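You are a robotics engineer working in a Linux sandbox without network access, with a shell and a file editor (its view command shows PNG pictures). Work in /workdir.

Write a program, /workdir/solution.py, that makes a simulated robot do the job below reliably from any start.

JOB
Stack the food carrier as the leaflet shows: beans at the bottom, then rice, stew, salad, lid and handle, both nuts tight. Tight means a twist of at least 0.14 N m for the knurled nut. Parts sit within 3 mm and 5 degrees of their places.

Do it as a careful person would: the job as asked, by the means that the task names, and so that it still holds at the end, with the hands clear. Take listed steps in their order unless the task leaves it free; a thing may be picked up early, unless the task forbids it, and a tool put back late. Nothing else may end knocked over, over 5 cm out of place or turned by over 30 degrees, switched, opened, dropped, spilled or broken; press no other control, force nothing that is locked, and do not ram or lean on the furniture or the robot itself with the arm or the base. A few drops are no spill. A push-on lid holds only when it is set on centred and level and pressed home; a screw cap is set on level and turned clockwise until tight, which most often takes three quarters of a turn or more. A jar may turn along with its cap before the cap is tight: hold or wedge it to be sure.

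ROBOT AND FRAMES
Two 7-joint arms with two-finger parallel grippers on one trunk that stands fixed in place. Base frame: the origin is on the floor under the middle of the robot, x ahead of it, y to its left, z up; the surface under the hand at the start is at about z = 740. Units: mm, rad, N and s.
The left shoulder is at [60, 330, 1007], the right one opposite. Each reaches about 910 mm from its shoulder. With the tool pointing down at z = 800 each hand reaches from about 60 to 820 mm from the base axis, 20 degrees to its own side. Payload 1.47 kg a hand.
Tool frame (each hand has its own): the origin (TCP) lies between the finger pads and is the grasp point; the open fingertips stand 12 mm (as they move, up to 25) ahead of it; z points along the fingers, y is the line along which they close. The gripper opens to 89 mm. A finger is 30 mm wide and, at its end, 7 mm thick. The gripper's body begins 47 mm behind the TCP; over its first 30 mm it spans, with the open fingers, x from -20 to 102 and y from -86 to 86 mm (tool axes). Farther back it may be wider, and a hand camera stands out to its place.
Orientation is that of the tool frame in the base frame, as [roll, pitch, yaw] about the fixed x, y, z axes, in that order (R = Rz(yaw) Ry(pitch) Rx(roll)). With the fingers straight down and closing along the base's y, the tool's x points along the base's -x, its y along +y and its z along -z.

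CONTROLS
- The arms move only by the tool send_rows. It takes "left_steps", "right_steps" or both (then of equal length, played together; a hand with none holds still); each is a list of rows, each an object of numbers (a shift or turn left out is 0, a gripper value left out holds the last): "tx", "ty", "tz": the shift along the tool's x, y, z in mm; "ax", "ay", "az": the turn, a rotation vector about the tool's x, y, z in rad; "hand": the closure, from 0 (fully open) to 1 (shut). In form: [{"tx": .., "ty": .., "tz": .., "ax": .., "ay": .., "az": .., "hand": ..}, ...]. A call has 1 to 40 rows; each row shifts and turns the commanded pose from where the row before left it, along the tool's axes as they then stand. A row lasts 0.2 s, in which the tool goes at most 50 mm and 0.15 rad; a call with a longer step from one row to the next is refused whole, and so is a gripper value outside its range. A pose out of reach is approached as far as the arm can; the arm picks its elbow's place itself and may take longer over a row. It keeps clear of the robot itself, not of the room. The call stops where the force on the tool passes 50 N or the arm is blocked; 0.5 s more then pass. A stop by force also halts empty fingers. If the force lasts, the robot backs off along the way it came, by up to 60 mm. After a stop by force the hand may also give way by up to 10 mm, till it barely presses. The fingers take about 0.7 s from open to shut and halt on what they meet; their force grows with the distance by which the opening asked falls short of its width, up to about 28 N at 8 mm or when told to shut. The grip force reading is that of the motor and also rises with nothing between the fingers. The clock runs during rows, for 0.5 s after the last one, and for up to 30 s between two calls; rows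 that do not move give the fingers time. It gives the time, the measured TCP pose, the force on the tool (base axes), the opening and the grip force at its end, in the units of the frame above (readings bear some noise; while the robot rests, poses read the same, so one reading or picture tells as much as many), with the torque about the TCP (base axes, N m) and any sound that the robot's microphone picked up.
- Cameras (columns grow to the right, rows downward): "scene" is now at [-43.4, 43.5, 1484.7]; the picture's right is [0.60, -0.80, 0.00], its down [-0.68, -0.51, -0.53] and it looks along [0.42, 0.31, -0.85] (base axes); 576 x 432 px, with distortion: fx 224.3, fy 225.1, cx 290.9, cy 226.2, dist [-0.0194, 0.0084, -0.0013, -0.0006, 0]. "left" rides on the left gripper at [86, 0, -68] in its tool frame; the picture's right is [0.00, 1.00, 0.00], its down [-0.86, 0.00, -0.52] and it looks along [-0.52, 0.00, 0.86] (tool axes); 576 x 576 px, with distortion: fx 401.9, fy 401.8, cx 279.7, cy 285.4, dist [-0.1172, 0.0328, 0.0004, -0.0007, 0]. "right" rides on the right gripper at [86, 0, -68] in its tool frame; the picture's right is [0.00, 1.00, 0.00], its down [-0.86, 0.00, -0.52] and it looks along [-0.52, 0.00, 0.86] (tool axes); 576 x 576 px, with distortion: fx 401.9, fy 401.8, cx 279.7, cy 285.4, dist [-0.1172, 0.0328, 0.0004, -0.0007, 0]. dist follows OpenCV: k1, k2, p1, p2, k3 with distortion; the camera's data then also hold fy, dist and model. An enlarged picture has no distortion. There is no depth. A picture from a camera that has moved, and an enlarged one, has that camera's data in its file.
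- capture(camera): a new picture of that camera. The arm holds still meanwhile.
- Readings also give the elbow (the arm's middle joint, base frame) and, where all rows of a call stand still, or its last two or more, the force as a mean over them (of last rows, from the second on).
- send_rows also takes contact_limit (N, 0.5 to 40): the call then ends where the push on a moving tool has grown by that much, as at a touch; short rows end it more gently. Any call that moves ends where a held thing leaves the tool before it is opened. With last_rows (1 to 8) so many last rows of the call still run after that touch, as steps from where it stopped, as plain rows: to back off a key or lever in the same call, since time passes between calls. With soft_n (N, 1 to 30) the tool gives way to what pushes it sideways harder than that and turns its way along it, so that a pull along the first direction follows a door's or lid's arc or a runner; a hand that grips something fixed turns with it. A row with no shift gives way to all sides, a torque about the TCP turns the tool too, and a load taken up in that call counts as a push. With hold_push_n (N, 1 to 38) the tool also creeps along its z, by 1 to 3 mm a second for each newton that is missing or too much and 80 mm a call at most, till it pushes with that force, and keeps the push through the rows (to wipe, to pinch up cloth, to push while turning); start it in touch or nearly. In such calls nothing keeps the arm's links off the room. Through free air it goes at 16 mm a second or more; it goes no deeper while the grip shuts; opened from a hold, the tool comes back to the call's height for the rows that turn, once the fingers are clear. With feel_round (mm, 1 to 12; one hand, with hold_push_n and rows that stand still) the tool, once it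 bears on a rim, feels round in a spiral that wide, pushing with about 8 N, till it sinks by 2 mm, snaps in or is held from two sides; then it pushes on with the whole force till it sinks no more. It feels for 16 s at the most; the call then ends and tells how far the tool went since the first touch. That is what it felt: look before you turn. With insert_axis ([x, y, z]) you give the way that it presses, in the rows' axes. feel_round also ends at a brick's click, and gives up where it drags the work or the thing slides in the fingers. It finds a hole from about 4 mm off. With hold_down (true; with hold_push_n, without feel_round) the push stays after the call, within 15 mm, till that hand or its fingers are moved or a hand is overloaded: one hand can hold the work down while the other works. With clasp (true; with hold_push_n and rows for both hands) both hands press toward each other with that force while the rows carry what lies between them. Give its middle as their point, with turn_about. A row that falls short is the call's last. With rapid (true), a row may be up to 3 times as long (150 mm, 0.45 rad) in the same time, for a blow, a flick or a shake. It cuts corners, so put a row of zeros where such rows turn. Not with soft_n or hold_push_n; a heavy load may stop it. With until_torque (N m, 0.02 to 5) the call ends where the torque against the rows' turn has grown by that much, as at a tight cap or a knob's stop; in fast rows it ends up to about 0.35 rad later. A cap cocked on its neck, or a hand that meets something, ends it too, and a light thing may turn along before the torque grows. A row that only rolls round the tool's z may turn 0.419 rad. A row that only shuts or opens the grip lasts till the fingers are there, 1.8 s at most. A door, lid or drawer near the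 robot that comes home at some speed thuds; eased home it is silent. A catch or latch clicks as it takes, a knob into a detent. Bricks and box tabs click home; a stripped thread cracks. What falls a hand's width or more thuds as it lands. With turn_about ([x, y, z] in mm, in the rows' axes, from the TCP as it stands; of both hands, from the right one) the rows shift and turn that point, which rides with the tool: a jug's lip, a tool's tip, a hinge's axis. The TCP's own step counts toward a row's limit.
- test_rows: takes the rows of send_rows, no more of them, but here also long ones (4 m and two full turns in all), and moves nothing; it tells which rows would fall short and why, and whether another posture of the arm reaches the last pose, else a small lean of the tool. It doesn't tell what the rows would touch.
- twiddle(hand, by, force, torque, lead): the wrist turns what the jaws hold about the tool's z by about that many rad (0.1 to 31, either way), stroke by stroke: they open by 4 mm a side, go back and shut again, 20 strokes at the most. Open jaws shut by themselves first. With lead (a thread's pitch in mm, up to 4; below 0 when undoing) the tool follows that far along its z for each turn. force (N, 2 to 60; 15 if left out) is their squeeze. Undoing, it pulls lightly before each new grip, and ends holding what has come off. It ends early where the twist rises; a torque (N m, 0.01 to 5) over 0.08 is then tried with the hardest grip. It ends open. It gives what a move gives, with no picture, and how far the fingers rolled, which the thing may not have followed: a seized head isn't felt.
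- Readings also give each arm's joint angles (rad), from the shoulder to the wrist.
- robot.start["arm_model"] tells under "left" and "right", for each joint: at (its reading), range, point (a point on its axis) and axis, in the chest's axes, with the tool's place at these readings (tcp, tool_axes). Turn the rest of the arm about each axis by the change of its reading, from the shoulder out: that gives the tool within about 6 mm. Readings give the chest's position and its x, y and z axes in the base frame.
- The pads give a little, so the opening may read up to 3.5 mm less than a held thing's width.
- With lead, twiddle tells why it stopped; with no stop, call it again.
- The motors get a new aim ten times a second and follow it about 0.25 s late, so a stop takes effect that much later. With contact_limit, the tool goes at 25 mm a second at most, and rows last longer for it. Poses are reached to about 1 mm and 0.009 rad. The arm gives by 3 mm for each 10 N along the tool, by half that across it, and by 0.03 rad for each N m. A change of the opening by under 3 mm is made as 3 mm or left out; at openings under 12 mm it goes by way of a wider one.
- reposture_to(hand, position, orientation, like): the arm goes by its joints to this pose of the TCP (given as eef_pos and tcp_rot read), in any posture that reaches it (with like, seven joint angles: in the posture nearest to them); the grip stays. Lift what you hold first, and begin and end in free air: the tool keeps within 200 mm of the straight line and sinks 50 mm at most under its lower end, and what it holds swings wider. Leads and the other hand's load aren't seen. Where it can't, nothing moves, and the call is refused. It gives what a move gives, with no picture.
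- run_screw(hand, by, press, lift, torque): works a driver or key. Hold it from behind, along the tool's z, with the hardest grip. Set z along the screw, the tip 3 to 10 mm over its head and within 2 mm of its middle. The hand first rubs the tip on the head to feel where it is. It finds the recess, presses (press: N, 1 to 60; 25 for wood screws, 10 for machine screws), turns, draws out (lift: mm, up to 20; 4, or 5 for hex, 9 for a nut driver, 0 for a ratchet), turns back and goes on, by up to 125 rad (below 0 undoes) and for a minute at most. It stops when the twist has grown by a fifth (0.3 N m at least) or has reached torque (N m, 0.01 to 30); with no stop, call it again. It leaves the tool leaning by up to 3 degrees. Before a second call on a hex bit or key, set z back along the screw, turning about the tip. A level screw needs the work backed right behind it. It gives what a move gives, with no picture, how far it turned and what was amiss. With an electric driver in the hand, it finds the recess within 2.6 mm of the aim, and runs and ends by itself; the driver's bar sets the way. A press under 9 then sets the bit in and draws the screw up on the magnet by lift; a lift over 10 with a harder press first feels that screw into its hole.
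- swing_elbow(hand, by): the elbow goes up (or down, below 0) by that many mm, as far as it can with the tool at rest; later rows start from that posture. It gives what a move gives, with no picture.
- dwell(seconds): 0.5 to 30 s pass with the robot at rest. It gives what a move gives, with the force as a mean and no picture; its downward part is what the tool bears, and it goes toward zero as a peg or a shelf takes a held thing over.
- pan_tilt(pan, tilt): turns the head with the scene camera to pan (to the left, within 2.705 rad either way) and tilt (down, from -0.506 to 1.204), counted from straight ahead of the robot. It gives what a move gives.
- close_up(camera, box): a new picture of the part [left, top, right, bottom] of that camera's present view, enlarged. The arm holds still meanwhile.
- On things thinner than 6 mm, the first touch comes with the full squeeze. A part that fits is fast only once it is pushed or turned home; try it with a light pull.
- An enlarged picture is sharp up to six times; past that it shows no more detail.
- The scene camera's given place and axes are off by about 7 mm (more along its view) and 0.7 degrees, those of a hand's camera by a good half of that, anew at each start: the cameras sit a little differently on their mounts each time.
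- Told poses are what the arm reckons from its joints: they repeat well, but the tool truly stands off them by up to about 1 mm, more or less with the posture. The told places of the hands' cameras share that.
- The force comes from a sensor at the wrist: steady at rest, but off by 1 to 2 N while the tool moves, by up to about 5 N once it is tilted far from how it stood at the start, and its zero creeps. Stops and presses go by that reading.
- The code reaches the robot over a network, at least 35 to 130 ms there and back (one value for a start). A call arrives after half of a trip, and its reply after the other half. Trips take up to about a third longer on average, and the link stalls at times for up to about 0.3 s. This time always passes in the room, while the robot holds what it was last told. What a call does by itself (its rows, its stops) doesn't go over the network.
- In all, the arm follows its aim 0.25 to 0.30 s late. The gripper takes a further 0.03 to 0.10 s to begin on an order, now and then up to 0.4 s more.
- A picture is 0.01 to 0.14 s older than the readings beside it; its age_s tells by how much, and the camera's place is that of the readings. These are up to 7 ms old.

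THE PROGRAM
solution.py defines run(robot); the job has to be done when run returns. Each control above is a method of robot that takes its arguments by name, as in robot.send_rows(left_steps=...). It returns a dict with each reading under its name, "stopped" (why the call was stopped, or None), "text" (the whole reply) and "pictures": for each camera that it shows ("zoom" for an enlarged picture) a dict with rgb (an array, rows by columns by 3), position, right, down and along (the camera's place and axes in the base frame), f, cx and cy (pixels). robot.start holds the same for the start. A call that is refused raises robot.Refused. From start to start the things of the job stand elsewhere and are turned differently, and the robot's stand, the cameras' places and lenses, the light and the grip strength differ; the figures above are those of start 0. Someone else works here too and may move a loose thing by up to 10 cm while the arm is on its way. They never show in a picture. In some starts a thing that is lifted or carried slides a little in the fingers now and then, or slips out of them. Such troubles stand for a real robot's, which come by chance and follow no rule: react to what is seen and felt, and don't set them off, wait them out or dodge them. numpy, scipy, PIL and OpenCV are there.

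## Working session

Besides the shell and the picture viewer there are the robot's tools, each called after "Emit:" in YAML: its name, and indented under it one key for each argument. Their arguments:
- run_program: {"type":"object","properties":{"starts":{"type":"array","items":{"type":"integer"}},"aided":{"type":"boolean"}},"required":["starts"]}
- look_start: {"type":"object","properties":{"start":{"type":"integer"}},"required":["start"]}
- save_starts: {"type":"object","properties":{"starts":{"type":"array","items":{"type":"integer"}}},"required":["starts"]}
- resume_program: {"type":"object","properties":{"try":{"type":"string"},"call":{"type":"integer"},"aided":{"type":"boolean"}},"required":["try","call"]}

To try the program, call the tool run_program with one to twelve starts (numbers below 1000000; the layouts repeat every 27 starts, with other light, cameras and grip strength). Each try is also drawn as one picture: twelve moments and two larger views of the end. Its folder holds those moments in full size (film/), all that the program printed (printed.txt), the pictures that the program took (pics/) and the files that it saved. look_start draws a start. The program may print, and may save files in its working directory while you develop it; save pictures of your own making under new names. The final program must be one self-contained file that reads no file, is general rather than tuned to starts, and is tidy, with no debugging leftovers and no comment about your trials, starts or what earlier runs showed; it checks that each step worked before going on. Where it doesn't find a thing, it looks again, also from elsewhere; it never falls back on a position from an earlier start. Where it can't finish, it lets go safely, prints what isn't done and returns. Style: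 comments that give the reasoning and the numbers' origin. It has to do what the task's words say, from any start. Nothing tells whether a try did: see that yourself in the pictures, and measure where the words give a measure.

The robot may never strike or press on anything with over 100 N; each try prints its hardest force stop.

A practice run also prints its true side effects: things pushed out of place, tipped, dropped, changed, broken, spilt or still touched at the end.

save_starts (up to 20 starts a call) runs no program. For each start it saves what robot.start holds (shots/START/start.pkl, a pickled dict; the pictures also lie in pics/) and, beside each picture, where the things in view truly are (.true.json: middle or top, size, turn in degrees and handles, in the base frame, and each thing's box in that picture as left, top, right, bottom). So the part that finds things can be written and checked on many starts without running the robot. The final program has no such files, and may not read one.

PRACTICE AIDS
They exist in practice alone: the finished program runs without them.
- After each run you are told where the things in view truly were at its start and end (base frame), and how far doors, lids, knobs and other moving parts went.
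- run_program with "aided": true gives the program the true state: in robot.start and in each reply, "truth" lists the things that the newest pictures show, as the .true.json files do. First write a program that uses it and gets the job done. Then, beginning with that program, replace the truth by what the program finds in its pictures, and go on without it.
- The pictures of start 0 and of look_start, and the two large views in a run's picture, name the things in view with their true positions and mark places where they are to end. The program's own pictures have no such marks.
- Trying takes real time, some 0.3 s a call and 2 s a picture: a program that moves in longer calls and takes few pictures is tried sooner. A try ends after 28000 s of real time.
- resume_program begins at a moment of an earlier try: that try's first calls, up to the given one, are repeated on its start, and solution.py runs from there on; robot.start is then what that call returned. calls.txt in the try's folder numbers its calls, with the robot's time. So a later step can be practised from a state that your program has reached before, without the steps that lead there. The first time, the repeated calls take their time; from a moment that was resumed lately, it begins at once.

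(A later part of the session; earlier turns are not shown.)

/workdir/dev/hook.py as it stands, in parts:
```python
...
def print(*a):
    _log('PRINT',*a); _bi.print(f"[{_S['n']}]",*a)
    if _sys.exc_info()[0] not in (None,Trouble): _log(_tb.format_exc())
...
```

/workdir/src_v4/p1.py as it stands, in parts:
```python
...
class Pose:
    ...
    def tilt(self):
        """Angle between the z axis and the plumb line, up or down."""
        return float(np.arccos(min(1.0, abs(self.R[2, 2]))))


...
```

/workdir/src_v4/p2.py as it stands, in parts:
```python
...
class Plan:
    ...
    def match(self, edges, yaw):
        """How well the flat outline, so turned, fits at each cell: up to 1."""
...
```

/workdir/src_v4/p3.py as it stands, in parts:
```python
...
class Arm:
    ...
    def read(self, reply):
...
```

View /tmp/m.png

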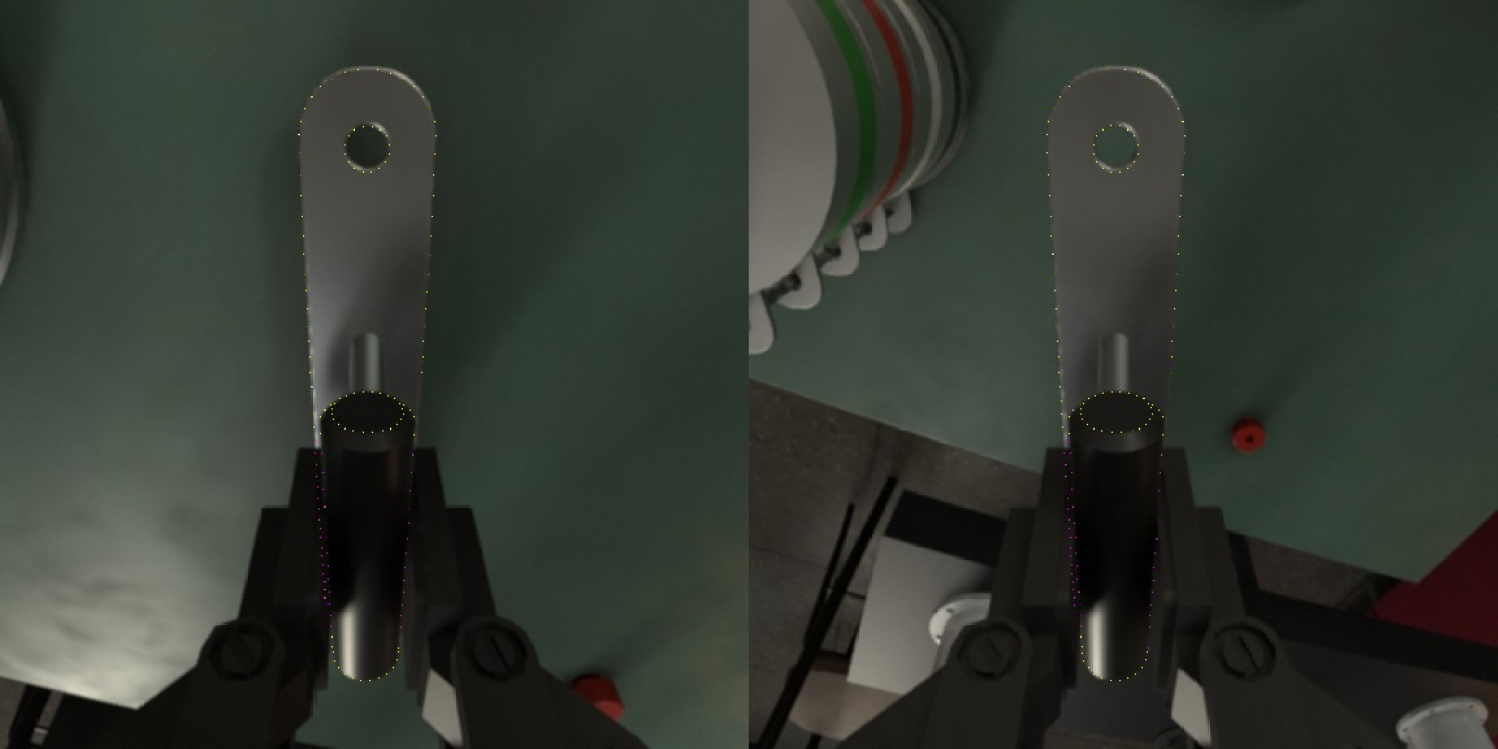

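```bash
cd /workdir && cat > dev/q1.py <<'EOF'
import glob,re,sys,collections,numpy as np
best=collections.defaultdict(lambda:collections.defaultdict(float))
for d in sorted(glob.glob('/workdir/runs/0*_start*')):
    n=int(d.split('/')[-1][:3])
    if n<int(sys.argv[1]): continue
    try: lines=open(d+'/log.txt').read().split('\n')
    except: continue
    for l in lines:
        m=re.match(r'\[\s*(\d+)\s+\d+\]\s+fit (\w+) (\w*) ?\d? ?q([\d.]+) s([\d.]+)',l)
        if m:
            key=(m[2],'pan' if m[3] in('beans','rice','stew','salad') else m[3])
            k=(d.split('/')[-1],int(m[1]))
            best[key][k]=max(best[key][k],float(m[4]))
for key,v in sorted(best.items()):
    q=np.array(list(v.values()))
    low=sorted(v.items(),key=lambda kv:kv[1])
    if key[0]=='inspect': q=q[q>0.45]; low=[x for x in low if x[1]>0.45]
    print(key,len(q),np.round(np.percentile(q,[0,1,5,25,50]),2),[(k[0][:3]+'_'+k[0][9:],k[1],x) for k,x in low[:6]])
EOF
python3 dev/q1.py 27; sed -n 400,521p src/p2.py
```

```text
('find_carrier', 'lid') 1 [0.69 0.69 0.69 0.69 0.69] [('028_81', 222, 0.69)]
('find_tip', '') 1209 [0.26 0.67 0.73 0.82 0.86] [('029_95', 63, 0.26), ('029_58', 369, 0.56), ('031_125', 291, 0.57), ('030_116', 338, 0.58), ('029_58', 246, 0.61), ('029_58', 289, 0.61)]
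('inspect', 'handle') 46 [0.72 0.74 0.78 0.81 0.83] [('031_126', 231, 0.72), ('031_129', 254, 0.77), ('028_100', 215, 0.78), ('030_119', 218, 0.78), ('031_125', 265, 0.78), ('028_85', 222, 0.79)]
('inspect', 'lid') 64 [0.59 0.6  0.62 0.69 0.94] [('031_131', 149, 0.59), ('030_111', 179, 0.6), ('031_131', 168, 0.61), ('031_125', 205, 0.62), ('031_128', 152, 0.62), ('028_79', 212, 0.63)]
('inspect', 'pan') 186 [0.84 0.86 0.88 0.91 0.93] [('029_70', 195, 0.84), ('031_125', 111, 0.84), ('029_94', 116, 0.86), ('031_128', 109, 0.86), ('028_94', 101, 0.87), ('031_128', 138, 0.87)]
('measure_rods', '') 505 [0.64 0.69 0.73 0.83 0.89] [('031_126', 229, 0.64), ('029_95', 531, 0.66), ('031_123', 183, 0.66), ('030_111', 276, 0.67), ('028_85', 220, 0.68), ('030_115', 208, 0.69)]
('refresh', 'handle') 9 [0.   0.02 0.08 0.46 0.53] [('028_85', 195, 0.0), ('028_85', 92, 0.19), ('031_128', 226, 0.46), ('029_70', 359, 0.52), ('029_70', 236, 0.53), ('029_94', 379, 0.57)]
('refresh', 'leaflet') 181 [0. 0. 0. 0. 0.] [('028_100', 139, 0.0), ('028_100', 217, 0.0), ('028_100', 350, 0.0), ('028_78', 76, 0.0), ('028_78', 134, 0.0), ('028_78', 202, 0.0)]
('refresh', 'lid') 12 [0.   0.   0.   0.   0.18] [('028_81', 157, 0.0), ('028_93', 168, 0.0), ('028_95', 178, 0.0), ('029_80', 374, 0.0), ('031_122', 197, 0.0), ('031_128', 156, 0.0)]
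('refresh', 'nut') 16 [0.   0.   0.   0.   0.16] [('028_94', 39, 0.0), ('028_94', 161, 0.0), ('028_94', 235, 0.0), ('028_94', 366, 0.0), ('029_82', 379, 0.0), ('030_118', 344, 0.0)]
('refresh', 'pan') 29 [0.   0.   0.   0.3  0.41] [('027_73', 49, 0.0), ('028_93', 62, 0.0), ('030_111', 66, 0.0), ('030_111', 81, 0.0), ('030_117', 128, 0.0), ('031_130', 76, 0.0)]
('see_load', 'handle') 344 [0.68 0.7  0.75 0.82 0.87] [('031_129', 193, 0.68), ('031_129', 241, 0.69), ('031_125', 250, 0.7), ('031_129', 217, 0.7), ('029_94', 357, 0.71), ('031_125', 248, 0.71)]
('see_load', 'lid') 308 [0.72 0.76 0.8  0.87 0.91] [('031_128', 190, 0.72), ('031_129', 167, 0.73), ('031_129', 148, 0.75), ('031_128', 185, 0.76), ('031_128', 187, 0.76), ('031_126', 192, 0.77)]
('see_load', 'nut') 542 [0.72 0.76 0.81 0.87 0.91] [('028_79', 295, 0.72), ('028_81', 373, 0.73), ('028_78', 210, 0.74), ('029_82', 387, 0.74), ('030_113', 212, 0.74), ('029_82', 500, 0.76)]
('see_load', 'pan') 1222 [0.7  0.73 0.76 0.83 0.87] [('029_70', 97, 0.7), ('028_100', 58, 0.72), ('029_70', 115, 0.72), ('030_117', 28, 0.72), ('031_123', 28, 0.72), ('031_126', 89, 0.72)]
('sight_nut', 'nut') 780 [0.57 0.64 0.7  0.77 0.81] [('030_111', 332, 0.57), ('030_115', 305, 0.59), ('028_100', 273, 0.6), ('029_94', 642, 0.6), ('028_85', 402, 0.61), ('028_100', 308, 0.62)]
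('sight_part', 'handle') 58 [0.12 0.43 0.68 0.85 0.9 ] [('029_82', 319, 0.12), ('031_125', 242, 0.66), ('029_94', 349, 0.68), ('030_117', 185, 0.68), ('028_94', 206, 0.7), ('030_121', 186, 0.71)]
('sight_part', 'lid') 94 [0.05 0.06 0.83 0.91 0.96] [('031_125', 201, 0.05), ('028_100', 158, 0.06), ('028_80', 155, 0.17), ('029_70', 308, 0.79), ('031_129', 157, 0.82), ('031_128', 175, 0.84)]
('sight_part', 'nut') 112 [0.   0.07 0.77 0.85 0.88] [('030_118', 337, 0.0), ('031_124', 259, 0.0), ('029_58', 482, 0.63), ('029_70', 499, 0.73), ('031_127', 222, 0.73), ('029_94', 552, 0.75)]
('sight_part', 'pan') 217 [0.1  0.13 0.79 0.91 0.94] [('028_95', 124, 0.1), ('029_70', 199, 0.12), ('029_94', 22, 0.12), ('031_127', 22, 0.16), ('029_80', 22, 0.2), ('028_93', 54, 0.28)]
            return "beans"
        # Grains make rice speckled; the dish and the lid are smooth.
        speckle = np.median(abs(np.diff(grey))) / np.median(grey)
        return "rice" if speckle > 0.025 and self.is_table(food).mean() < 0.3 else None

    def is_what_it_seems(self, view, name, pose):
        """Whether the colours inside a fitted outline are that part's."""
        if name in PANS:
            return self.contents(view, pose) == name
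        around, brightness = self.surroundings(view, standing(pose.p, z=pose.p[2]),
                                               18 if name == "nut" else 66)
        if name == "nut":
            return around > 0.4 and shows_nut(view, pose)
        if name == "handle":
            dark = view.colours(pose.place(line([-30, 0, BAR_Z], [30, 0, BAR_Z], 30)[:, 0]))
            if has_fallen(pose):      # its strap is then seen edge on
                return len(dark) > 20 and around > 0.25 and self.is_table(dark).mean() < 0.5 \
                    and np.median(dark) < 0.7 * brightness
            light = view.colours(pose.place(np.vstack(
                [line([s * 45, 0, STRAP_TOP], [s * 64, 0, STRAP_TOP], 15)[:, 0] for s in (1, -1)])))
        else:
            dark = view.colours(disc_points(pose, KNOB_TOP if name == "lid" else DISH_FLOOR, 3, 14))
            light = view.colours(disc_points(pose, LID_EDGE, 38, 48))
        if min(len(dark), len(light)) < 10 or around < 0.25 or self.is_table(light).mean() > 0.5:
            return False
        black_middle = np.median(dark) < 0.7 * np.median(light)
        if name == "frame":
            return not black_middle and np.median(light) > 0.55 * brightness
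        return black_middle and not is_red(light).any()

    def confirms(self, view, name, result):
        """Whether a fit shows that part.  Rims look alike: unless nearly all of
        the outline lies on edges, the colours have to agree as well."""
        return result.good(0.75, 0.25) or (
            result.good(0.52, 0.25) and self.is_what_it_seems(view, name, result.pose))

    def turned(self, view, outline, pose):
        """A round part's pose, turned to where its ears show best."""
        def merit(yaw):
            edges = Edges(view, outline, standing(pose.p, yaw, pose.p[2]))
            return edges.nearest(2.0)[1].sum() if edges.count else 0.0
        return standing(pose.p, max(np.arange(0, np.pi, 0.05), key=merit), pose.p[2])

    def guesses(self, view, wanted, base):
        """Rough places of things that might be the wanted parts."""
        # Until the mount is known the height is doubtful too.
        rise = 0.5 if view.mount.known else 4.0
        centred = flat_spread(3.0, rise=rise)
        if wanted & set(PANS):
            ring = arc([0, 0, 0], RIM_OUT - 1, 120)
            for pose in Plan(view, base, PAN_HEIGHT).best_places(ring, [0.0], 0.2, 7):
                name = self.contents(view, pose)
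                if name in wanted:
                    pose = fit([view], lambda eye: rim(PAN_HEIGHT, eye), pose, centred).pose
                    yield name, self.turned(view, pan_outline, pose)
        if wanted & {"frame", "lid", "handle"}:
            plan = Plan(view, base, LID_EDGE)
            for pose in plan.best_places(arc([0, 0, 0], RIM_OUT + 0.7, 120), [0.0], 0.2, 7):
                if "lid" in wanted and self.is_what_it_seems(view, "lid", pose):
                    yield "lid", pose
                elif "frame" in wanted and self.is_what_it_seems(view, "frame", pose):
                    pose = fit([view], lambda eye: rim(DISH_RIM, eye), pose, centred).pose
                    yield "frame", self.turned(view, dish_outline, pose)
            if "handle" in wanted:
                fallen = posed_outline(posts_and_bar, ON_ITS_SIDE, 400 * UP)
                poses = plan.best_places(STRAP, np.arange(0, np.pi, 0.07), 0.25, 5) + [
                    pose @ ON_ITS_SIDE for pose in plan.best_places(fallen, np.arange(0, 2 * np.pi, 0.08), 0.25, 6)]
                for pose in poses:
                    if self.is_what_it_seems(view, "handle", pose):
                        yield "handle", pose
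        if "nut" in wanted:
            red = (is_red(view.smooth) & (view.free > 0)).astype(np.uint8)
            _, _, stats, middles = cv2.connectedComponentsWithStats(red)
            for area, middle in zip(stats[1:, cv2.CC_STAT_AREA], middles[1:]):
                place = view.on_level(middle, base + 0.6 * NUT_TOP)
                radius = view.lens[0] * NUT_RADIUS / max(view.camera.local(place)[2], 1.0)
                if 0.55 < area / (np.pi * radius ** 2) < 1.8:
                    yield "nut", standing(place, z=base)

    def find(self, view, wanted, base=TABLE):
        """The wanted kinds of parts that the picture shows, as (kind, Fit)."""
        found = []
        for name, pose in self.guesses(view, set(wanted), base):
            rise = 0.0 if view.mount.known else 4.0
            spread = flat_spread(2.5, 0.0 if name in ("lid", "nut") else 0.04, rise)
            result = fit([view], OUTLINES[name], pose, spread)
            if result.good(0.65) and self.is_what_it_seems(view, name, result.pose):
                result.pose = result.pose.at_height(pose.p[2] if has_fallen(pose) else base)
                found.append((name, result))
        return found

    def leaflet(self, views, frame):
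        """The middle of the leaflet's foot, its x pointing behind it; or None.

        It only has to be kept clear of, so a few mm will do: a random search
        for the pose with paper just inside its edges and table just outside.
        """
        def seam(inset):
            up = LEAFLET_RIDGE / length(LEAFLET_RIDGE)
            side = np.array([0, LEAFLET_SIDE - inset, 0])
            return np.vstack([line(inset * up - side, inset * up + side, 12)[:, 0]] + [
                line(s * side, s * side + 150 * up, 4)[:, 0] for s in (1, -1)])

        insets = np.array([-45, -20, -6, 6, 20, 45])
        points, signs = np.vstack([seam(inset) for inset in insets]), np.repeat(np.sign(insets), 20)
        papers = [view.free * np.where(self.is_table(view.smooth), -1, view.smooth.mean(2)
                                       > 1.3 * self.brightness) for view in views]

        def merits(poses):
            spots = np.array([standing(pose, pose[2]).place(points) for pose in poses])
            total = np.zeros(spots.shape[:2])
            for view, paper in zip(views, papers):
                pixels = view.project(spots)
                u, v = np.moveaxis(np.clip(pixels, 0, len(paper) - 1).astype(int), -1, 0)
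                total += view.shows(pixels) * paper[v, u] * signs
            return np.clip(total, -1, 1).mean(1)

        dice, best = np.random.default_rng(0), np.array([[frame.p[0] + 120, frame.p[1], 0.0]])
        for narrow in (1.0, 0.3, 0.1, 0.03):
            poses = best[np.arange(1500) % len(best)] + narrow * dice.normal(size=(1500, 3)) * [90, 130, 0.3]
            best = poses[np.argsort(-merits(poses))[:10]]
        return standing(best[0], best[0, 2]) if merits(best[:1])[0] > 0.45 else None
```

```bash
cd /workdir && awk '{n=substr($0,2,3)+0} n>=205&&n<=262' runs/031_start128/log.txt | cut -c1-200 | grep -v find_tip | sed 's/truth.*lid/truth lid/' | head -90
```

```text
[205   289] send_rows 1  [453.0, 481.8, 787.7] J7 1.112 J56 [0.028, 0.548] F [-0.1, 0.0, 1.6] M [-0.06, 0.06, 0.02] w 15.5 
[205   289] >> carry
[206   291] send_rows 5  [453.3, 481.8, 803.3] J7 1.117 J56 [0.021, 0.595] F [0.2, 0.2, -1.9] M [-0.03, 0.02, -0.01] w 15.5 
[207   291]    truth lid(648,413,905,y-98,t0) handle(453,481,756,y-
[207   291]    fit see_load handle q0.85 s0.68 at [453.1 480.7 755.8] yaw85.9 tilt0.2 d [-0.1 -0.8 -0.2] [ 0.1 -0.1 -0.1] ov128
[208   292] send_rows 4  [511.2, 495.6, 803.0] J7 1.518 J56 [0.019, 0.656] F [-0.1, 0.1, -1.5] M [-0.01, -0.02, 0.0] w 15.5 
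[209   292]    truth lid(648,413,905,y-98,t0) handle(511,495,755,y-
[209   292]    fit see_load handle q0.81 s0.68 at [511.3 494.9 755.7] yaw107.7 tilt0.4 d [ 0.  -0.1 -0.1] [-0.  -0.1 -0. ] ov129
[210   295] send_rows 10  [510.8, 496.0, 1007.9] J7 1.531 J56 [-0.002, 1.227] F [0.1, 0.2, -1.7] M [-0.02, 0.01, -0.01] w 15.5 
[211   295]    truth lid(648,413,905,y-98,t0) handle(511,496,960,y-
[211   295]    fit see_load handle q0.88 s0.68 at [510.9 495.5 960.5] yaw107.7 tilt0.2 d [-0. -0.  0.] [-0. -0.  0.] ov130
[211   295] >> sight_rod
[212   297] send_rows 7  [615.2, 411.6, 1007.2] J7 1.738 J56 [-0.003, 1.304] F [-0.1, 0.2, -1.9] M [-0.03, -0.01, -0.01] w 15.5 
[213   297]    truth lid(648,413,905,y-98,t0) handle(615,411,959,y-
[213   297]    fit see_load handle q0.66 s0.69 at [615.5 410.9 959.9] yaw107.7 tilt0.2 d [0.  0.1 0. ] [ 0.1 -0.   0. ] ov131
[213   297]    fit see_load handle q0.72 s0.69 at [615.8 410.7 959.7] yaw107.7 tilt0.2 d [ 0.3 -0.1 -0.1] [ 0.  -0.3  0. ] ov132
[213   297]    fit see_load handle q0.67 s0.69 at [615.5 410.9 959.9] yaw107.7 tilt0.2 d [ 1.6 -4.6  0.1] [ 0.1 -0.   0. ] ov133
[213   297]    fit see_load handle q0.67 s0.69 at [615.5 410.9 959.9] yaw107.7 tilt0.2 d [-1.5  4.8  0. ] [ 0.1 -0.   0. ] ov134
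[213   297]    fit see_load handle q0.69 s0.70 at [615.4 411.1 954.7] yaw108.0 tilt3.3 d [-0.1  0.3  0.9] [2.9 1.2 0.3] ov135
[213   297]    fit see_load handle q0.53 s0.70 at [615.5 410.5 955. ] yaw107.6 tilt0.9 d [ 1.5 -5.1  1.2] [-0.8 -0.5 -0.1] ov136
[213   297]    fit see_load handle q0.65 s0.69 at [615.7 411.1 957.5] yaw107.8 tilt1.7 d [-1.3  5.1  3.7] [1.6 0.4 0.2] ov137
[213   297]    fit see_load handle q0.68 s0.70 at [615.2 411.2 953.1] yaw107.8 tilt4.1 d [-0.3  0.4  5.3] [3.9 1.2 0.2] ov138
[213   297]    fit see_load handle q0.64 s0.69 at [615.2 411.  954.1] yaw107.9 tilt2.6 d [ 1.3 -4.5  6.2] [1.8 1.6 0.2] ov139
[213   297]    fit see_load handle q0.70 s0.69 at [615.1 411.3 952.6] yaw107.9 tilt4.9 d [-1.9  5.3  4.8] [4.2 2.4 0.2] ov140
[213   297]    fit see_load handle q0.75 s0.69 at [615.6 410.9 959.9] yaw107.7 tilt0.2 d [ 0.1  0.1 -5.9] [ 0.1 -0.1  0. ] ov141
[213   297]    fit see_load handle q0.66 s0.69 at [615.6 410.9 959.9] yaw107.7 tilt0.2 d [ 1.6 -4.6 -5.9] [ 0.1 -0.1  0.1] ov142
[213   297]    fit see_load handle q0.65 s0.69 at [615.6 410.9 959.9] yaw107.8 tilt0.2 d [-1.5  4.9 -5.9] [ 0.1 -0.1  0.1] ov143
[213   297]    fit see_load handle q0.64 s0.68 at [615.5 410.9 959.9] yaw107.7 tilt0.3 d [ 1.  -2.9  0.1] [-5.3 -1.7  0.1] ov144
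[213   297]    fit see_load handle q0.63 s0.69 at [615.7 411.2 957.9] yaw107.9 tilt1.6 d [ 2.7 -7.3 -1.9] [-4.  -1.4  0.3] ov145
[213   297]    fit see_load handle q0.70 s0.69 at [615.7 410.5 959.6] yaw107.7 tilt0.0 d [-0.3  1.5 -0.2] [-5.5 -1.9  0.1] ov146
[213   297]    fit see_load handle q0.70 s0.71 at [615.1 411.3 953.1] yaw107.9 tilt4.7 d [ 0.6 -2.5 -0.7] [-1.5  0.6  0.3] ov147
[213   297]    fit see_load handle q0.38 s0.70 at [613.1 417.5 953.2] yaw107.8 tilt4.1 d [ 0.1 -1.  -0.5] [-2.3  0.6  0.3] ov148
[213   297]    fit see_load handle q0.68 s0.70 at [615.  411.4 952.1] yaw107.9 tilt5.4 d [-1.   2.4 -1.6] [-0.8  0.9  0.3] ov149
[213   297]    fit see_load handle q0.68 s0.71 at [614.9 411.6 951. ] yaw107.8 tilt6.2 d [ 0.5 -2.2  3.2] [0.  0.9 0.2] ov150
[213   297]    fit see_load handle q0.35 s0.68 at [612.2 419.4 951.5] yaw107.5 tilt5.3 d [-0.7  0.9  3.7] [-1.2  1.3  0. ] ov151
[213   297]    fit see_load handle q0.71 s0.71 at [614.9 411.6 950.9] yaw107.8 tilt6.3 d [-1.1  2.6  3.1] [0.1 1.2 0.3] ov152
[213   297]    fit see_load handle q0.75 s0.69 at [615.6 410.9 959.9] yaw107.7 tilt0.2 d [ 1.1 -2.9 -5.9] [-5.3 -1.8  0. ] ov153
[213   297]    fit see_load handle q0.39 s0.65 at [611.9 416.7 964.4] yaw107.9 tilt4.9 d [-1.1 -1.9 -1.4] [-2.   1.6  0.5] ov154
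[213   297]    fit see_load handle q0.52 s0.70 at [615.6 411.  958.7] yaw107.7 tilt2.0 d [-0.5  1.9 -7. ] [-3.6 -1.4  0. ] ov155
[213   297]    fit see_load handle q0.59 s0.62 at [615.9 410.5 959.3] yaw107.8 tilt4.3 d [-0.5  2.8 -0.6] [ 1.4 -0.   0.2] ov156
[213   297]    fit see_load handle q0.59 s0.62 at [615.8 411.  959.6] yaw107.8 tilt4.3 d [ 0.8 -1.5 -0.4] [1.4 0.1 0.1] ov157
[213   297]    fit see_load handle q0.58 s0.68 at [616.5 408.5 958.3] yaw107.6 tilt1.5 d [-1.5  5.5 -1.6] [ 4.   1.  -0.1] ov158
[213   297]    fit see_load handle q0.59 s0.68 at [615.8 410.6 959.4] yaw107.6 tilt2.5 d [-0.6  2.9  5.5] [ 3.   0.7 -0.1] ov159
[213   297]    fit see_load handle q0.60 s0.61 at [615.9 410.5 959.2] yaw107.8 tilt4.5 d [ 1.  -2.   5.3] [1.1 0.1 0.2] ov160
[213   297]    fit see_load handle q0.54 s0.69 at [617.  405.5 956.4] yaw107.6 tilt3.6 d [-0.9  2.5  2.5] [ 1.9  0.9 -0.2] ov161
[213   297]    fit see_load handle q0.57 s0.70 at [615.1 410.8 955.5] yaw107.6 tilt1.6 d [-1.3  3.   7.6] [ 7.   1.6 -0. ] ov162
[213   297]    fit see_load handle q0.51 s0.69 at [615.4 410.4 955.3] yaw107.5 tilt2.5 d [ 0.5 -2.1  7.4] [ 2.9  2.  -0.2] ov163
[213   297]    fit see_load handle q0.54 s0.69 at [617.2 404.9 956. ] yaw107.5 tilt4.1 d [-0.7  1.9  8.1] [ 1.4  0.8 -0.2] ov164
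[213   297]    fit see_load handle q0.64 s0.62 at [615.9 410.6 959.3] yaw107.8 tilt4.5 d [-0.6  2.8 -6.6] [1.2 0.1 0.2] ov165
[213   297]    fit see_load handle q0.51 s0.69 at [615.9 410.9 963.8] yaw108.3 tilt5.1 d [ 1.  -1.6 -2.1] [0.5 0.  0.6] ov166
[213   297]    fit see_load handle q0.45 s0.68 at [616.5 409.3 962.1] yaw108.3 tilt3.0 d [-1.5  6.3 -3.8] [2.6 0.6 0.6] ov167
[214   297]    frame [648.02 412.2  740.  ]
[214   297] >> line_up 210.0
[215   301] send_rows 7  [648.4, 413.3, 997.8] J7 1.744 J56 [-0.003, 1.332] F [0.1, 0.1, -1.7] M [-0.02, 0.01, 0.0] w 15.5 
[216   301]    truth lid(648,413,905,y-98,t0) handle(648,413,950,y-
[216   301]    fit see_load handle q0.74 s0.69 at [648.2 412.6 950.4] yaw107.8 tilt0.3 d [-0.1  0.1  0.1] [0.  0.1 0.1] ov169
[216   301] >> lower 188.3
[217   306] send_rows 20 {'contact_limit': 4.0} [648.3, 413.2, 975.3] J7 1.738 J56 [0.003, 1.264] F [0.3, 0.0, 1.6] M [0.03, 0.07, 0.0] w 15.5 
[218   306]    truth lid(648,413,905,y-98,t0) handle(648,413,928,y-
[218   306]    fit see_load handle q0.78 s0.69 at [648.4 412.3 928. ] yaw107.7 tilt0.2 d [-0.  -0.1 -0. ] [-0.1  0.1 -0. ] ov170
[218   306] >> let_go
[219   307] send_rows 1  [648.5, 413.2, 973.4] J7 1.738 J56 [0.003, 1.258] F [0.1, 0.1, 0.2] M [-0.02, 0.0, 0.0] w 35.6 
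[220   309] send_rows 4  [648.0, 413.3, 1007.9] J7 1.738 J56 [0.005, 1.353] F [0.2, 0.1, 0.1] M [-0.02, 0.03, -0.01] w 35.6 
[220   309] >> inspect handle
[220   309] >> measure_rods
[221   312] send_rows 15  [624.2, 404.7, 1040.1] J7 0.218 J56 [-0.059, 1.4] F [0.3, 0.1, 0.1] M [-0.01, 0.04, 0.0] w 35.6 
[222   312]    truth lid(648,413,905,y-98,t0) handle(648,413,928,y-
[222   312]    fit measure_rods  q0.73 s1.00 at [648.2 412.1 740. ] yaw107.6 tilt0.0 d [ 0.1 -0.1  0. ] [ 0.   0.  -0.2] ov171
[224   312]    frame True [648.08 412.24 740.  ] 107.8
[224   312]    fit inspect handle q0.79 s1.00 at [647.2 412.6 925.2] yaw107.6 tilt0.3 d [-0.9  0.4 -3.1] [ 0.2  0.2 -0.2] ov181
[224   312] << inspect False
[224   312] PRINT handle: it doesn't sit in its place
[224   312] >> assemble handle
[224   312] >> inspect handle
[224   312] << inspect False
[224   312] >> search handle
[224   312] >> pick handle
[225   316] send_rows 13  [647.4, 411.9, 1012.4] J7 -1.293 J56 [-0.182, 1.372] F [0.1, 0.1, 0.1] M [-0.02, 0.01, 0.0] w 35.6 
[226   316]    truth lid(648,413,905,y-98,t0) handle(648,413,928,y-
[226   316]    fit refresh handle q0.46 s0.96 at [648.1 412.  740. ] yaw108.2 tilt0.0 d [ 0.1 -0.3  0. ] [0.  0.  0.3] ov182
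[227   318] send_rows 2  [648.6, 412.6, 1012.4] J7 -1.292 J56 [-0.183, 1.375] F [0.2, 0.1, 0.2] M [-0.03, 0.02, 0.0] w 35.6 
[228   318]    truth lid(648,413,905,y-98,t0) handle(648,413,928,y-
[228   318]    fit sight_part handle q0.71 s1.00 at [648.3 412.7 926.2] yaw107.7 tilt0.3 d [ 0.2 -0.7  0.9] [-0.  -0.   0.1] ov183
[229   319] send_rows 2  [649.0, 412.6, 1003.9] J7 -1.286 J56 [-0.192, 1.361] F [0.3, 0.0, 0.1] M [0.0, 0.04, -0.01] w 35.6 
[230   321] send_rows 6 {'contact_limit': 4.0} [648.4, 412.5, 973.0] J7 -1.281 J56 [-0.195, 1.276] F [0.1, 0.1, 0.3] M [-0.02, 0.02, 0.0] w 35.6 
[231   322] send_rows 1  [648.5, 412.4, 973.1] J7 -1.281 J56 [-0.195, 1.276] F [0.1, 0.3, 0.3] M [-0.04, 0.01, 0.0] w 35.6 
[232   323] send_rows 1  [648.5, 412.4, 973.1] J7 -1.281 J56 [-0.195, 1.276] F [0.3, 0.2, 0.3] M [-0.02, 0.0, 0.0] w 15.5 
[232   323] >> carry
[233   326] send_rows 5  [648.5, 412.0, 988.9] J7 -1.285 J56 [-0.192, 1.318] F [0.3, 0.1, -1.7] M [-0.02, 0.04, 0.0] w 15.5 
[234   326]    truth lid(648,413,905,y-98,t0) handle(648,412,944,y-
```

```bash
cd /workdir && ls runs/031_start129/pics | head -5; ls runs/031_start129/pics | wc -l; cat > dev/q2.py <<'EOF'
import glob,cv2,numpy as np,os
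rows=[]
for d in sorted(glob.glob('/workdir/runs/0*_start*')):
    n=int(d.split('/')[-1][:3])
    if n<28: continue
    fs=sorted(glob.glob(d+'/pics/*left*.png'))
    if len(fs)<4: continue
    out=[]
    for f in fs[1:4]:
        im=cv2.imread(f).astype(np.float32)
        s=cv2.GaussianBlur(im,(0,0),0.7)
        p=(s[:-2]+s[1:-1]+s[2:])/3
        sl=np.linalg.norm(p[:,1:]-p[:,:-1],axis=2)
        green=(im[...,1]>1.15*im[...,2])[1:-1,1:]
        out.append([np.median(im.mean(2)[1:-1,1:][green]),*np.percentile(sl[green],[25,50,75])])
    rows.append((d.split('/')[-1],*np.round(np.mean(out,0),2)))
for r in sorted(rows,key=lambda r:r[1]): print(*r)
EOF
python3 dev/q2.py
```

```text
000_left.json
000_left.png
000_right.json
000_right.png
000_scene.json
340
031_start129 51.44 0.31 0.51 0.89
031_start134 56.89 0.41 0.68 1.15
031_start130 60.11 0.92 1.48 2.36
029_start94 60.67 0.59 0.96 1.54
029_start70 61.11 0.81 1.29 2.05
028_start94 61.22 0.59 0.95 1.54
028_start80 63.33 0.93 1.51 2.46
029_start80 63.33 0.93 1.51 2.46
028_start100 63.44 0.64 1.04 1.68
030_start119 64.44 0.31 0.51 0.89
030_start122 64.56 0.38 0.63 1.07
031_start122 64.67 0.38 0.63 1.07
030_start110 65.0 0.33 0.55 0.96
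028_start82 65.89 0.74 1.2 1.93
029_start82 66.0 0.74 1.19 1.93
030_start120 66.44 0.65 1.05 1.7
031_start126 67.11 0.73 1.19 1.93
030_start111 67.67 0.38 0.62 1.07
030_start118 69.44 0.33 0.55 0.96
030_start115 71.0 0.63 1.05 1.78
031_start128 71.44 0.67 1.11 1.85
030_start113 72.89 0.93 1.49 2.38
028_start81 73.22 0.53 0.87 1.46
031_start131 73.44 0.4 0.66 1.1
028_start93 73.67 0.37 0.62 1.08
030_start121 75.89 0.79 1.27 2.05
030_start116 76.78 0.75 1.21 1.96
029_start58 77.33 0.81 1.33 2.17
031_start127 77.33 0.45 0.73 1.23
028_start95 77.78 0.33 0.56 0.98
029_start95 77.89 0.33 0.56 0.98
028_start78 79.11 0.74 1.22 2.05
028_start79 80.78 1.56 3.07 5.85
031_start124 82.44 0.4 0.69 1.28
030_start117 84.44 0.56 0.93 1.57
028_start85 87.89 0.7 1.15 1.93
030_start114 88.33 0.92 1.49 2.44
031_start123 88.67 0.4 0.7 1.29
031_start125 89.44 0.55 0.94 1.64
031_start132 117.56 0.43 0.78 1.53
```

```bash
cd /workdir && python3 dev/q1.py 11 | grep see_load; cat > dev/q3.py <<'EOF'
# calls in which see_load's first fit was poor: first quality, best quality and how far the best lies from the first guess
import glob,re,sys,collections,numpy as np
for d in sorted(glob.glob('/workdir/runs/0*_start*')):
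    n=int(d.split('/')[-1][:3])
    if n<int(sys.argv[1]): continue
    try: lines=open(d+'/log.txt').read().split('\n')
    except: continue
    calls=collections.defaultdict(list)
    for l in lines:
        m=re.match(r'\[\s*(\d+)\s+\d+\]\s+fit see_load (\w+) ?\d? ?q([\d.]+) s([\d.]+) at \[(.*?)\].*tilt([\d.]+) d \[(.*?)\]',l)
        if m: calls[int(m[1])].append((m[2],float(m[3]),np.array(m[5].split(),float),np.array(m[7].split(),float),float(m[6])))
    for c,v in calls.items():
        before=v[0][2]-v[0][3]
        b=v[0] if len(v)==1 else max(v[1:],key=lambda r:r[1])
        if len(v)>1 or np.linalg.norm(v[0][3])>2.5:
            print(d.split('/')[-1],c,v[0][0],'first %.2f moved %.1f'%(v[0][1],np.linalg.norm(v[0][3])),'| best %.2f moved %.1f tilt %.1f n=%d'%(b[1],np.linalg.norm(b[2]-before),b[4],len(v)))
EOF
python3 dev/q3.py 20
```

```text
('see_load', 'handle') 742 [0.68 0.72 0.75 0.82 0.86] [('031_129', 193, 0.68), ('031_129', 241, 0.69), ('031_125', 250, 0.7), ('031_129', 217, 0.7), ('029_94', 357, 0.71), ('031_125', 248, 0.71)]
('see_load', 'lid') 597 [0.72 0.76 0.81 0.86 0.9 ] [('031_128', 190, 0.72), ('031_129', 167, 0.73), ('024_75', 210, 0.74), ('031_129', 148, 0.75), ('016_53', 165, 0.76), ('031_128', 185, 0.76)]
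('see_load', 'nut') 1106 [0.72 0.77 0.82 0.87 0.91] [('028_79', 295, 0.72), ('024_76', 358, 0.73), ('028_81', 373, 0.73), ('028_78', 210, 0.74), ('029_82', 387, 0.74), ('030_113', 212, 0.74)]
('see_load', 'pan') 2408 [0.3  0.73 0.77 0.83 0.86] [('011_0', 28, 0.3), ('014_51', 58, 0.5), ('014_51', 71, 0.5), ('014_51', 97, 0.5), ('014_51', 123, 0.51), ('014_51', 84, 0.52)]
024_start70 66 rice first 0.71 moved 0.7 | best 0.75 moved 1.0 tilt 0.3 n=37
024_start70 70 rice first 0.70 moved 0.0 | best 0.75 moved 0.1 tilt 0.3 n=37
024_start70 74 rice first 0.48 moved 2.3 | best 0.77 moved 3.0 tilt 1.0 n=37
024_start70 102 stew first 0.67 moved 1.6 | best 0.86 moved 1.9 tilt 1.0 n=2
024_start70 152 salad first 0.50 moved 4.4 | best 0.78 moved 5.7 tilt 0.8 n=37
024_start73 58 rice first 0.72 moved 1.6 | best 0.85 moved 2.1 tilt 0.8 n=2
024_start75 40 beans first 0.82 moved 3.8 | best 0.82 moved 3.8 tilt 0.9 n=1
024_start75 97 rice first 0.71 moved 0.1 | best 0.76 moved 1.3 tilt 0.5 n=37
024_start75 104 rice first 0.70 moved 0.1 | best 0.71 moved 0.2 tilt 0.0 n=37
024_start75 156 salad first 0.63 moved 1.1 | best 0.86 moved 1.7 tilt 0.3 n=2
024_start76 121 stew first 0.54 moved 3.5 | best 0.84 moved 4.2 tilt 0.8 n=4
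024_start76 124 stew first 0.70 moved 1.2 | best 0.85 moved 1.2 tilt 1.5 n=2
024_start76 201 lid first 0.90 moved 2.7 | best 0.90 moved 2.7 tilt 0.2 n=1
024_start77 63 rice first 0.52 moved 2.0 | best 0.92 moved 2.1 tilt 0.4 n=2
024_start77 128 salad first 0.49 moved 1.1 | best 0.87 moved 1.1 tilt 0.6 n=2
028_start100 89 stew first 0.71 moved 1.5 | best 0.83 moved 1.9 tilt 0.7 n=2
028_start80 90 stew first 0.45 moved 3.1 | best 0.89 moved 5.1 tilt 1.2 n=2
028_start80 117 salad first 0.55 moved 2.0 | best 0.90 moved 2.1 tilt 0.7 n=2
028_start80 177 lid first 0.32 moved 1.2 | best 0.88 moved 7.0 tilt 0.2 n=2
028_start81 43 beans first 0.40 moved 0.5 | best 0.84 moved 5.9 tilt 0.6 n=2
028_start81 123 salad first 0.52 moved 2.0 | best 0.88 moved 2.3 tilt 0.5 n=3
028_start81 210 handle first 0.72 moved 1.5 | best 0.84 moved 3.3 tilt 2.3 n=2
028_start85 203 handle first 0.55 moved 2.0 | best 0.87 moved 3.3 tilt 3.6 n=2
028_start85 209 handle first 0.67 moved 1.1 | best 0.84 moved 1.7 tilt 2.3 n=5
028_start85 364 nut first 0.82 moved 2.6 | best 0.82 moved 2.6 tilt 0.7 n=1
028_start93 178 lid first 0.81 moved 5.0 | best 0.81 moved 5.0 tilt 0.8 n=1
028_start93 227 handle first 0.46 moved 1.6 | best 0.77 moved 5.2 tilt 5.8 n=37
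028_start94 49 beans first 0.55 moved 2.9 | best 0.86 moved 3.3 tilt 1.1 n=2
028_start94 146 salad first 0.50 moved 1.2 | best 0.83 moved 1.0 tilt 0.2 n=2
028_start94 214 handle first 0.69 moved 0.5 | best 0.75 moved 2.9 tilt 1.4 n=37
028_start95 28 beans first 0.81 moved 4.6 | best 0.81 moved 4.6 tilt 1.3 n=1
028_start95 34 beans first 0.58 moved 2.1 | best 0.84 moved 4.1 tilt 1.9 n=2
028_start95 76 rice first 0.44 moved 2.6 | best 0.88 moved 2.8 tilt 0.7 n=2
029_start58 57 beans first 0.72 moved 1.1 | best 0.86 moved 1.4 tilt 1.0 n=2
029_start58 488 nut first 0.70 moved 0.7 | best 0.87 moved 1.9 tilt 0.6 n=2
029_start70 30 beans first 0.53 moved 3.2 | best 0.82 moved 3.8 tilt 0.9 n=3
029_start70 59 beans first 0.64 moved 0.6 | best 0.78 moved 1.7 tilt 0.2 n=37
029_start70 97 rice first 0.68 moved 0.2 | best 0.70 moved 0.2 tilt 0.2 n=37
029_start70 151 stew first 0.47 moved 2.4 | best 0.83 moved 3.2 tilt 0.7 n=2
029_start70 176 stew first 0.71 moved 0.7 | best 0.76 moved 1.4 tilt 0.2 n=37
029_start70 226 salad first 0.68 moved 0.1 | best 0.79 moved 0.8 tilt 0.3 n=37
029_start70 367 handle first 0.71 moved 0.5 | best 0.73 moved 1.2 tilt 0.3 n=37
029_start80 175 rice first 0.62 moved 1.4 | best 0.89 moved 1.7 tilt 2.9 n=2
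029_start80 259 stew first 0.32 moved 0.7 | best 0.89 moved 5.3 tilt 1.3 n=2
029_start80 284 stew first 0.63 moved 2.8 | best 0.89 moved 3.0 tilt 0.5 n=2
029_start80 434 lid first 0.79 moved 4.9 | best 0.79 moved 4.9 tilt 0.3 n=1
029_start82 177 stew first 0.68 moved 1.8 | best 0.81 moved 2.0 tilt 1.3 n=12
029_start94 44 beans first 0.50 moved 3.6 | best 0.87 moved 4.0 tilt 0.7 n=2
029_start94 81 beans first 0.37 moved 1.2 | best 0.81 moved 6.6 tilt 0.7 n=9
029_start94 99 rice first 0.68 moved 2.0 | best 0.86 moved 2.1 tilt 0.8 n=2
029_start94 203 stew first 0.69 moved 0.9 | best 0.80 moved 1.3 tilt 0.3 n=37
029_start94 210 stew first 0.54 moved 2.7 | best 0.84 moved 3.3 tilt 0.2 n=2
029_start94 357 handle first 0.69 moved 0.3 | best 0.71 moved 2.6 tilt 1.2 n=37
029_start94 359 handle first 0.70 moved 0.2 | best 0.79 moved 2.4 tilt 0.3 n=37
029_start94 366 handle first 0.72 moved 0.0 | best 0.76 moved 2.2 tilt 1.5 n=37
029_start94 371 handle first 0.70 moved 0.2 | best 0.73 moved 0.9 tilt 1.2 n=37
029_start94 394 handle first 0.69 moved 1.7 | best 0.86 moved 2.2 tilt 2.3 n=2
029_start95 86 beans first 0.71 moved 3.0 | best 0.95 moved 3.3 tilt 0.8 n=2
029_start95 245 stew first 0.62 moved 1.8 | best 0.88 moved 4.0 tilt 5.5 n=2
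029_start95 265 stew first 0.71 moved 0.8 | best 0.94 moved 2.2 tilt 1.9 n=2
029_start95 572 handle first 0.61 moved 1.2 | best 0.94 moved 2.2 tilt 3.0 n=2
030_start111 57 rice first 0.69 moved 2.1 | best 0.92 moved 2.3 tilt 0.8 n=2
030_start111 91 rice first 0.48 moved 3.1 | best 0.90 moved 3.4 tilt 1.3 n=2
030_start111 116 stew first 0.71 moved 1.8 | best 0.88 moved 2.1 tilt 0.7 n=2
030_start111 118 stew first 0.51 moved 2.7 | best 0.90 moved 2.9 tilt 0.5 n=2
030_start111 368 nut first 0.70 moved 1.1 | best 0.91 moved 2.6 tilt 0.6 n=2
030_start114 39 beans first 0.69 moved 3.3 | best 0.81 moved 3.3 tilt 0.7 n=2
030_start114 60 beans first 0.79 moved 3.2 | best 0.79 moved 3.2 tilt 0.8 n=1
030_start114 85 beans first 0.71 moved 2.6 | best 0.78 moved 2.6 tilt 1.6 n=37
030_start114 249 handle first 0.88 moved 2.5 | best 0.88 moved 2.5 tilt 0.5 n=1
030_start117 30 beans first 0.42 moved 1.8 | best 0.84 moved 3.4 tilt 1.3 n=2
030_start117 117 salad first 0.25 moved 0.9 | best 0.81 moved 6.0 tilt 1.2 n=2
030_start117 191 handle first 0.70 moved 1.3 | best 0.75 moved 1.7 tilt 1.0 n=37
030_start117 207 handle first 0.71 moved 0.1 | best 0.73 moved 0.1 tilt 0.7 n=37
030_start117 212 handle first 0.72 moved 0.0 | best 0.75 moved 1.7 tilt 1.2 n=37
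030_start118 30 beans first 0.47 moved 3.9 | best 0.89 moved 4.2 tilt 1.3 n=2
030_start119 34 beans first 0.61 moved 2.4 | best 0.91 moved 2.6 tilt 0.4 n=2
030_start119 205 handle first 0.44 moved 2.2 | best 0.87 moved 3.7 tilt 4.0 n=2
030_start120 28 beans first 0.91 moved 2.7 | best 0.91 moved 2.7 tilt 0.9 n=1
030_start120 324 nut first 0.71 moved 0.5 | best 0.85 moved 2.3 tilt 0.4 n=2
030_start121 194 handle first 0.67 moved 0.2 | best 0.72 moved 0.4 tilt 0.7 n=37
030_start121 196 handle first 0.72 moved 0.1 | best 0.74 moved 0.2 tilt 0.9 n=37
030_start122 32 beans first 0.43 moved 4.1 | best 0.86 moved 4.7 tilt 1.1 n=2
030_start122 61 beans first 0.82 moved 2.6 | best 0.82 moved 2.6 tilt 0.3 n=1
031_start122 32 beans first 0.40 moved 3.9 | best 0.85 moved 4.6 tilt 0.9 n=2
031_start122 66 beans first 0.27 moved 1.0 | best 0.89 moved 5.3 tilt 0.7 n=2
031_start123 28 beans first 0.72 moved 2.7 | best 0.72 moved 2.7 tilt 0.9 n=1
031_start124 65 rice first 0.52 moved 2.4 | best 0.82 moved 3.1 tilt 0.5 n=5
031_start124 92 stew first 0.36 moved 1.2 | best 0.90 moved 5.1 tilt 1.6 n=4
031_start124 147 salad first 0.49 moved 1.8 | best 0.83 moved 1.9 tilt 0.4 n=2
031_start124 219 handle first 0.23 moved 1.1 | best 0.78 moved 19.0 tilt 0.3 n=37
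031_start125 59 rice first 0.61 moved 1.8 | best 0.74 moved 2.1 tilt 0.8 n=37
031_start125 74 rice first 0.31 moved 0.7 | best 0.79 moved 3.4 tilt 1.7 n=37
031_start125 98 stew first 0.25 moved 0.9 | best 0.83 moved 5.4 tilt 1.2 n=2
031_start125 248 handle first 0.61 moved 0.6 | best 0.71 moved 0.9 tilt 0.8 n=37
031_start125 250 handle first 0.69 moved 0.2 | best 0.70 moved 0.8 tilt 2.5 n=37
031_start126 28 beans first 0.71 moved 1.9 | best 0.87 moved 2.2 tilt 1.1 n=2
031_start126 34 beans first 0.83 moved 2.6 | best 0.83 moved 2.6 tilt 0.5 n=1
031_start128 213 handle first 0.66 moved 0.1 | best 0.75 moved 0.1 tilt 0.2 n=37
031_start129 66 rice first 0.71 moved 0.0 | best 0.74 moved 0.1 tilt 0.2 n=37
031_start129 119 salad first 0.72 moved 0.5 | best 0.82 moved 0.8 tilt 0.6 n=2
031_start129 193 handle first 0.68 moved 0.0 | best 0.68 moved 0.1 tilt 0.5 n=37
031_start129 217 handle first 0.68 moved 0.1 | best 0.70 moved 0.1 tilt 0.2 n=37
031_start129 241 handle first 0.69 moved 0.1 | best 0.69 moved 0.1 tilt 0.1 n=37
031_start129 248 handle first 0.71 moved 0.0 | best 0.73 moved 0.0 tilt 0.2 n=37
031_start130 218 handle first 0.37 moved 0.5 | best 0.88 moved 19.5 tilt 0.2 n=7
031_start130 239 handle first 0.89 moved 3.3 | best 0.89 moved 3.3 tilt 0.4 n=1
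```

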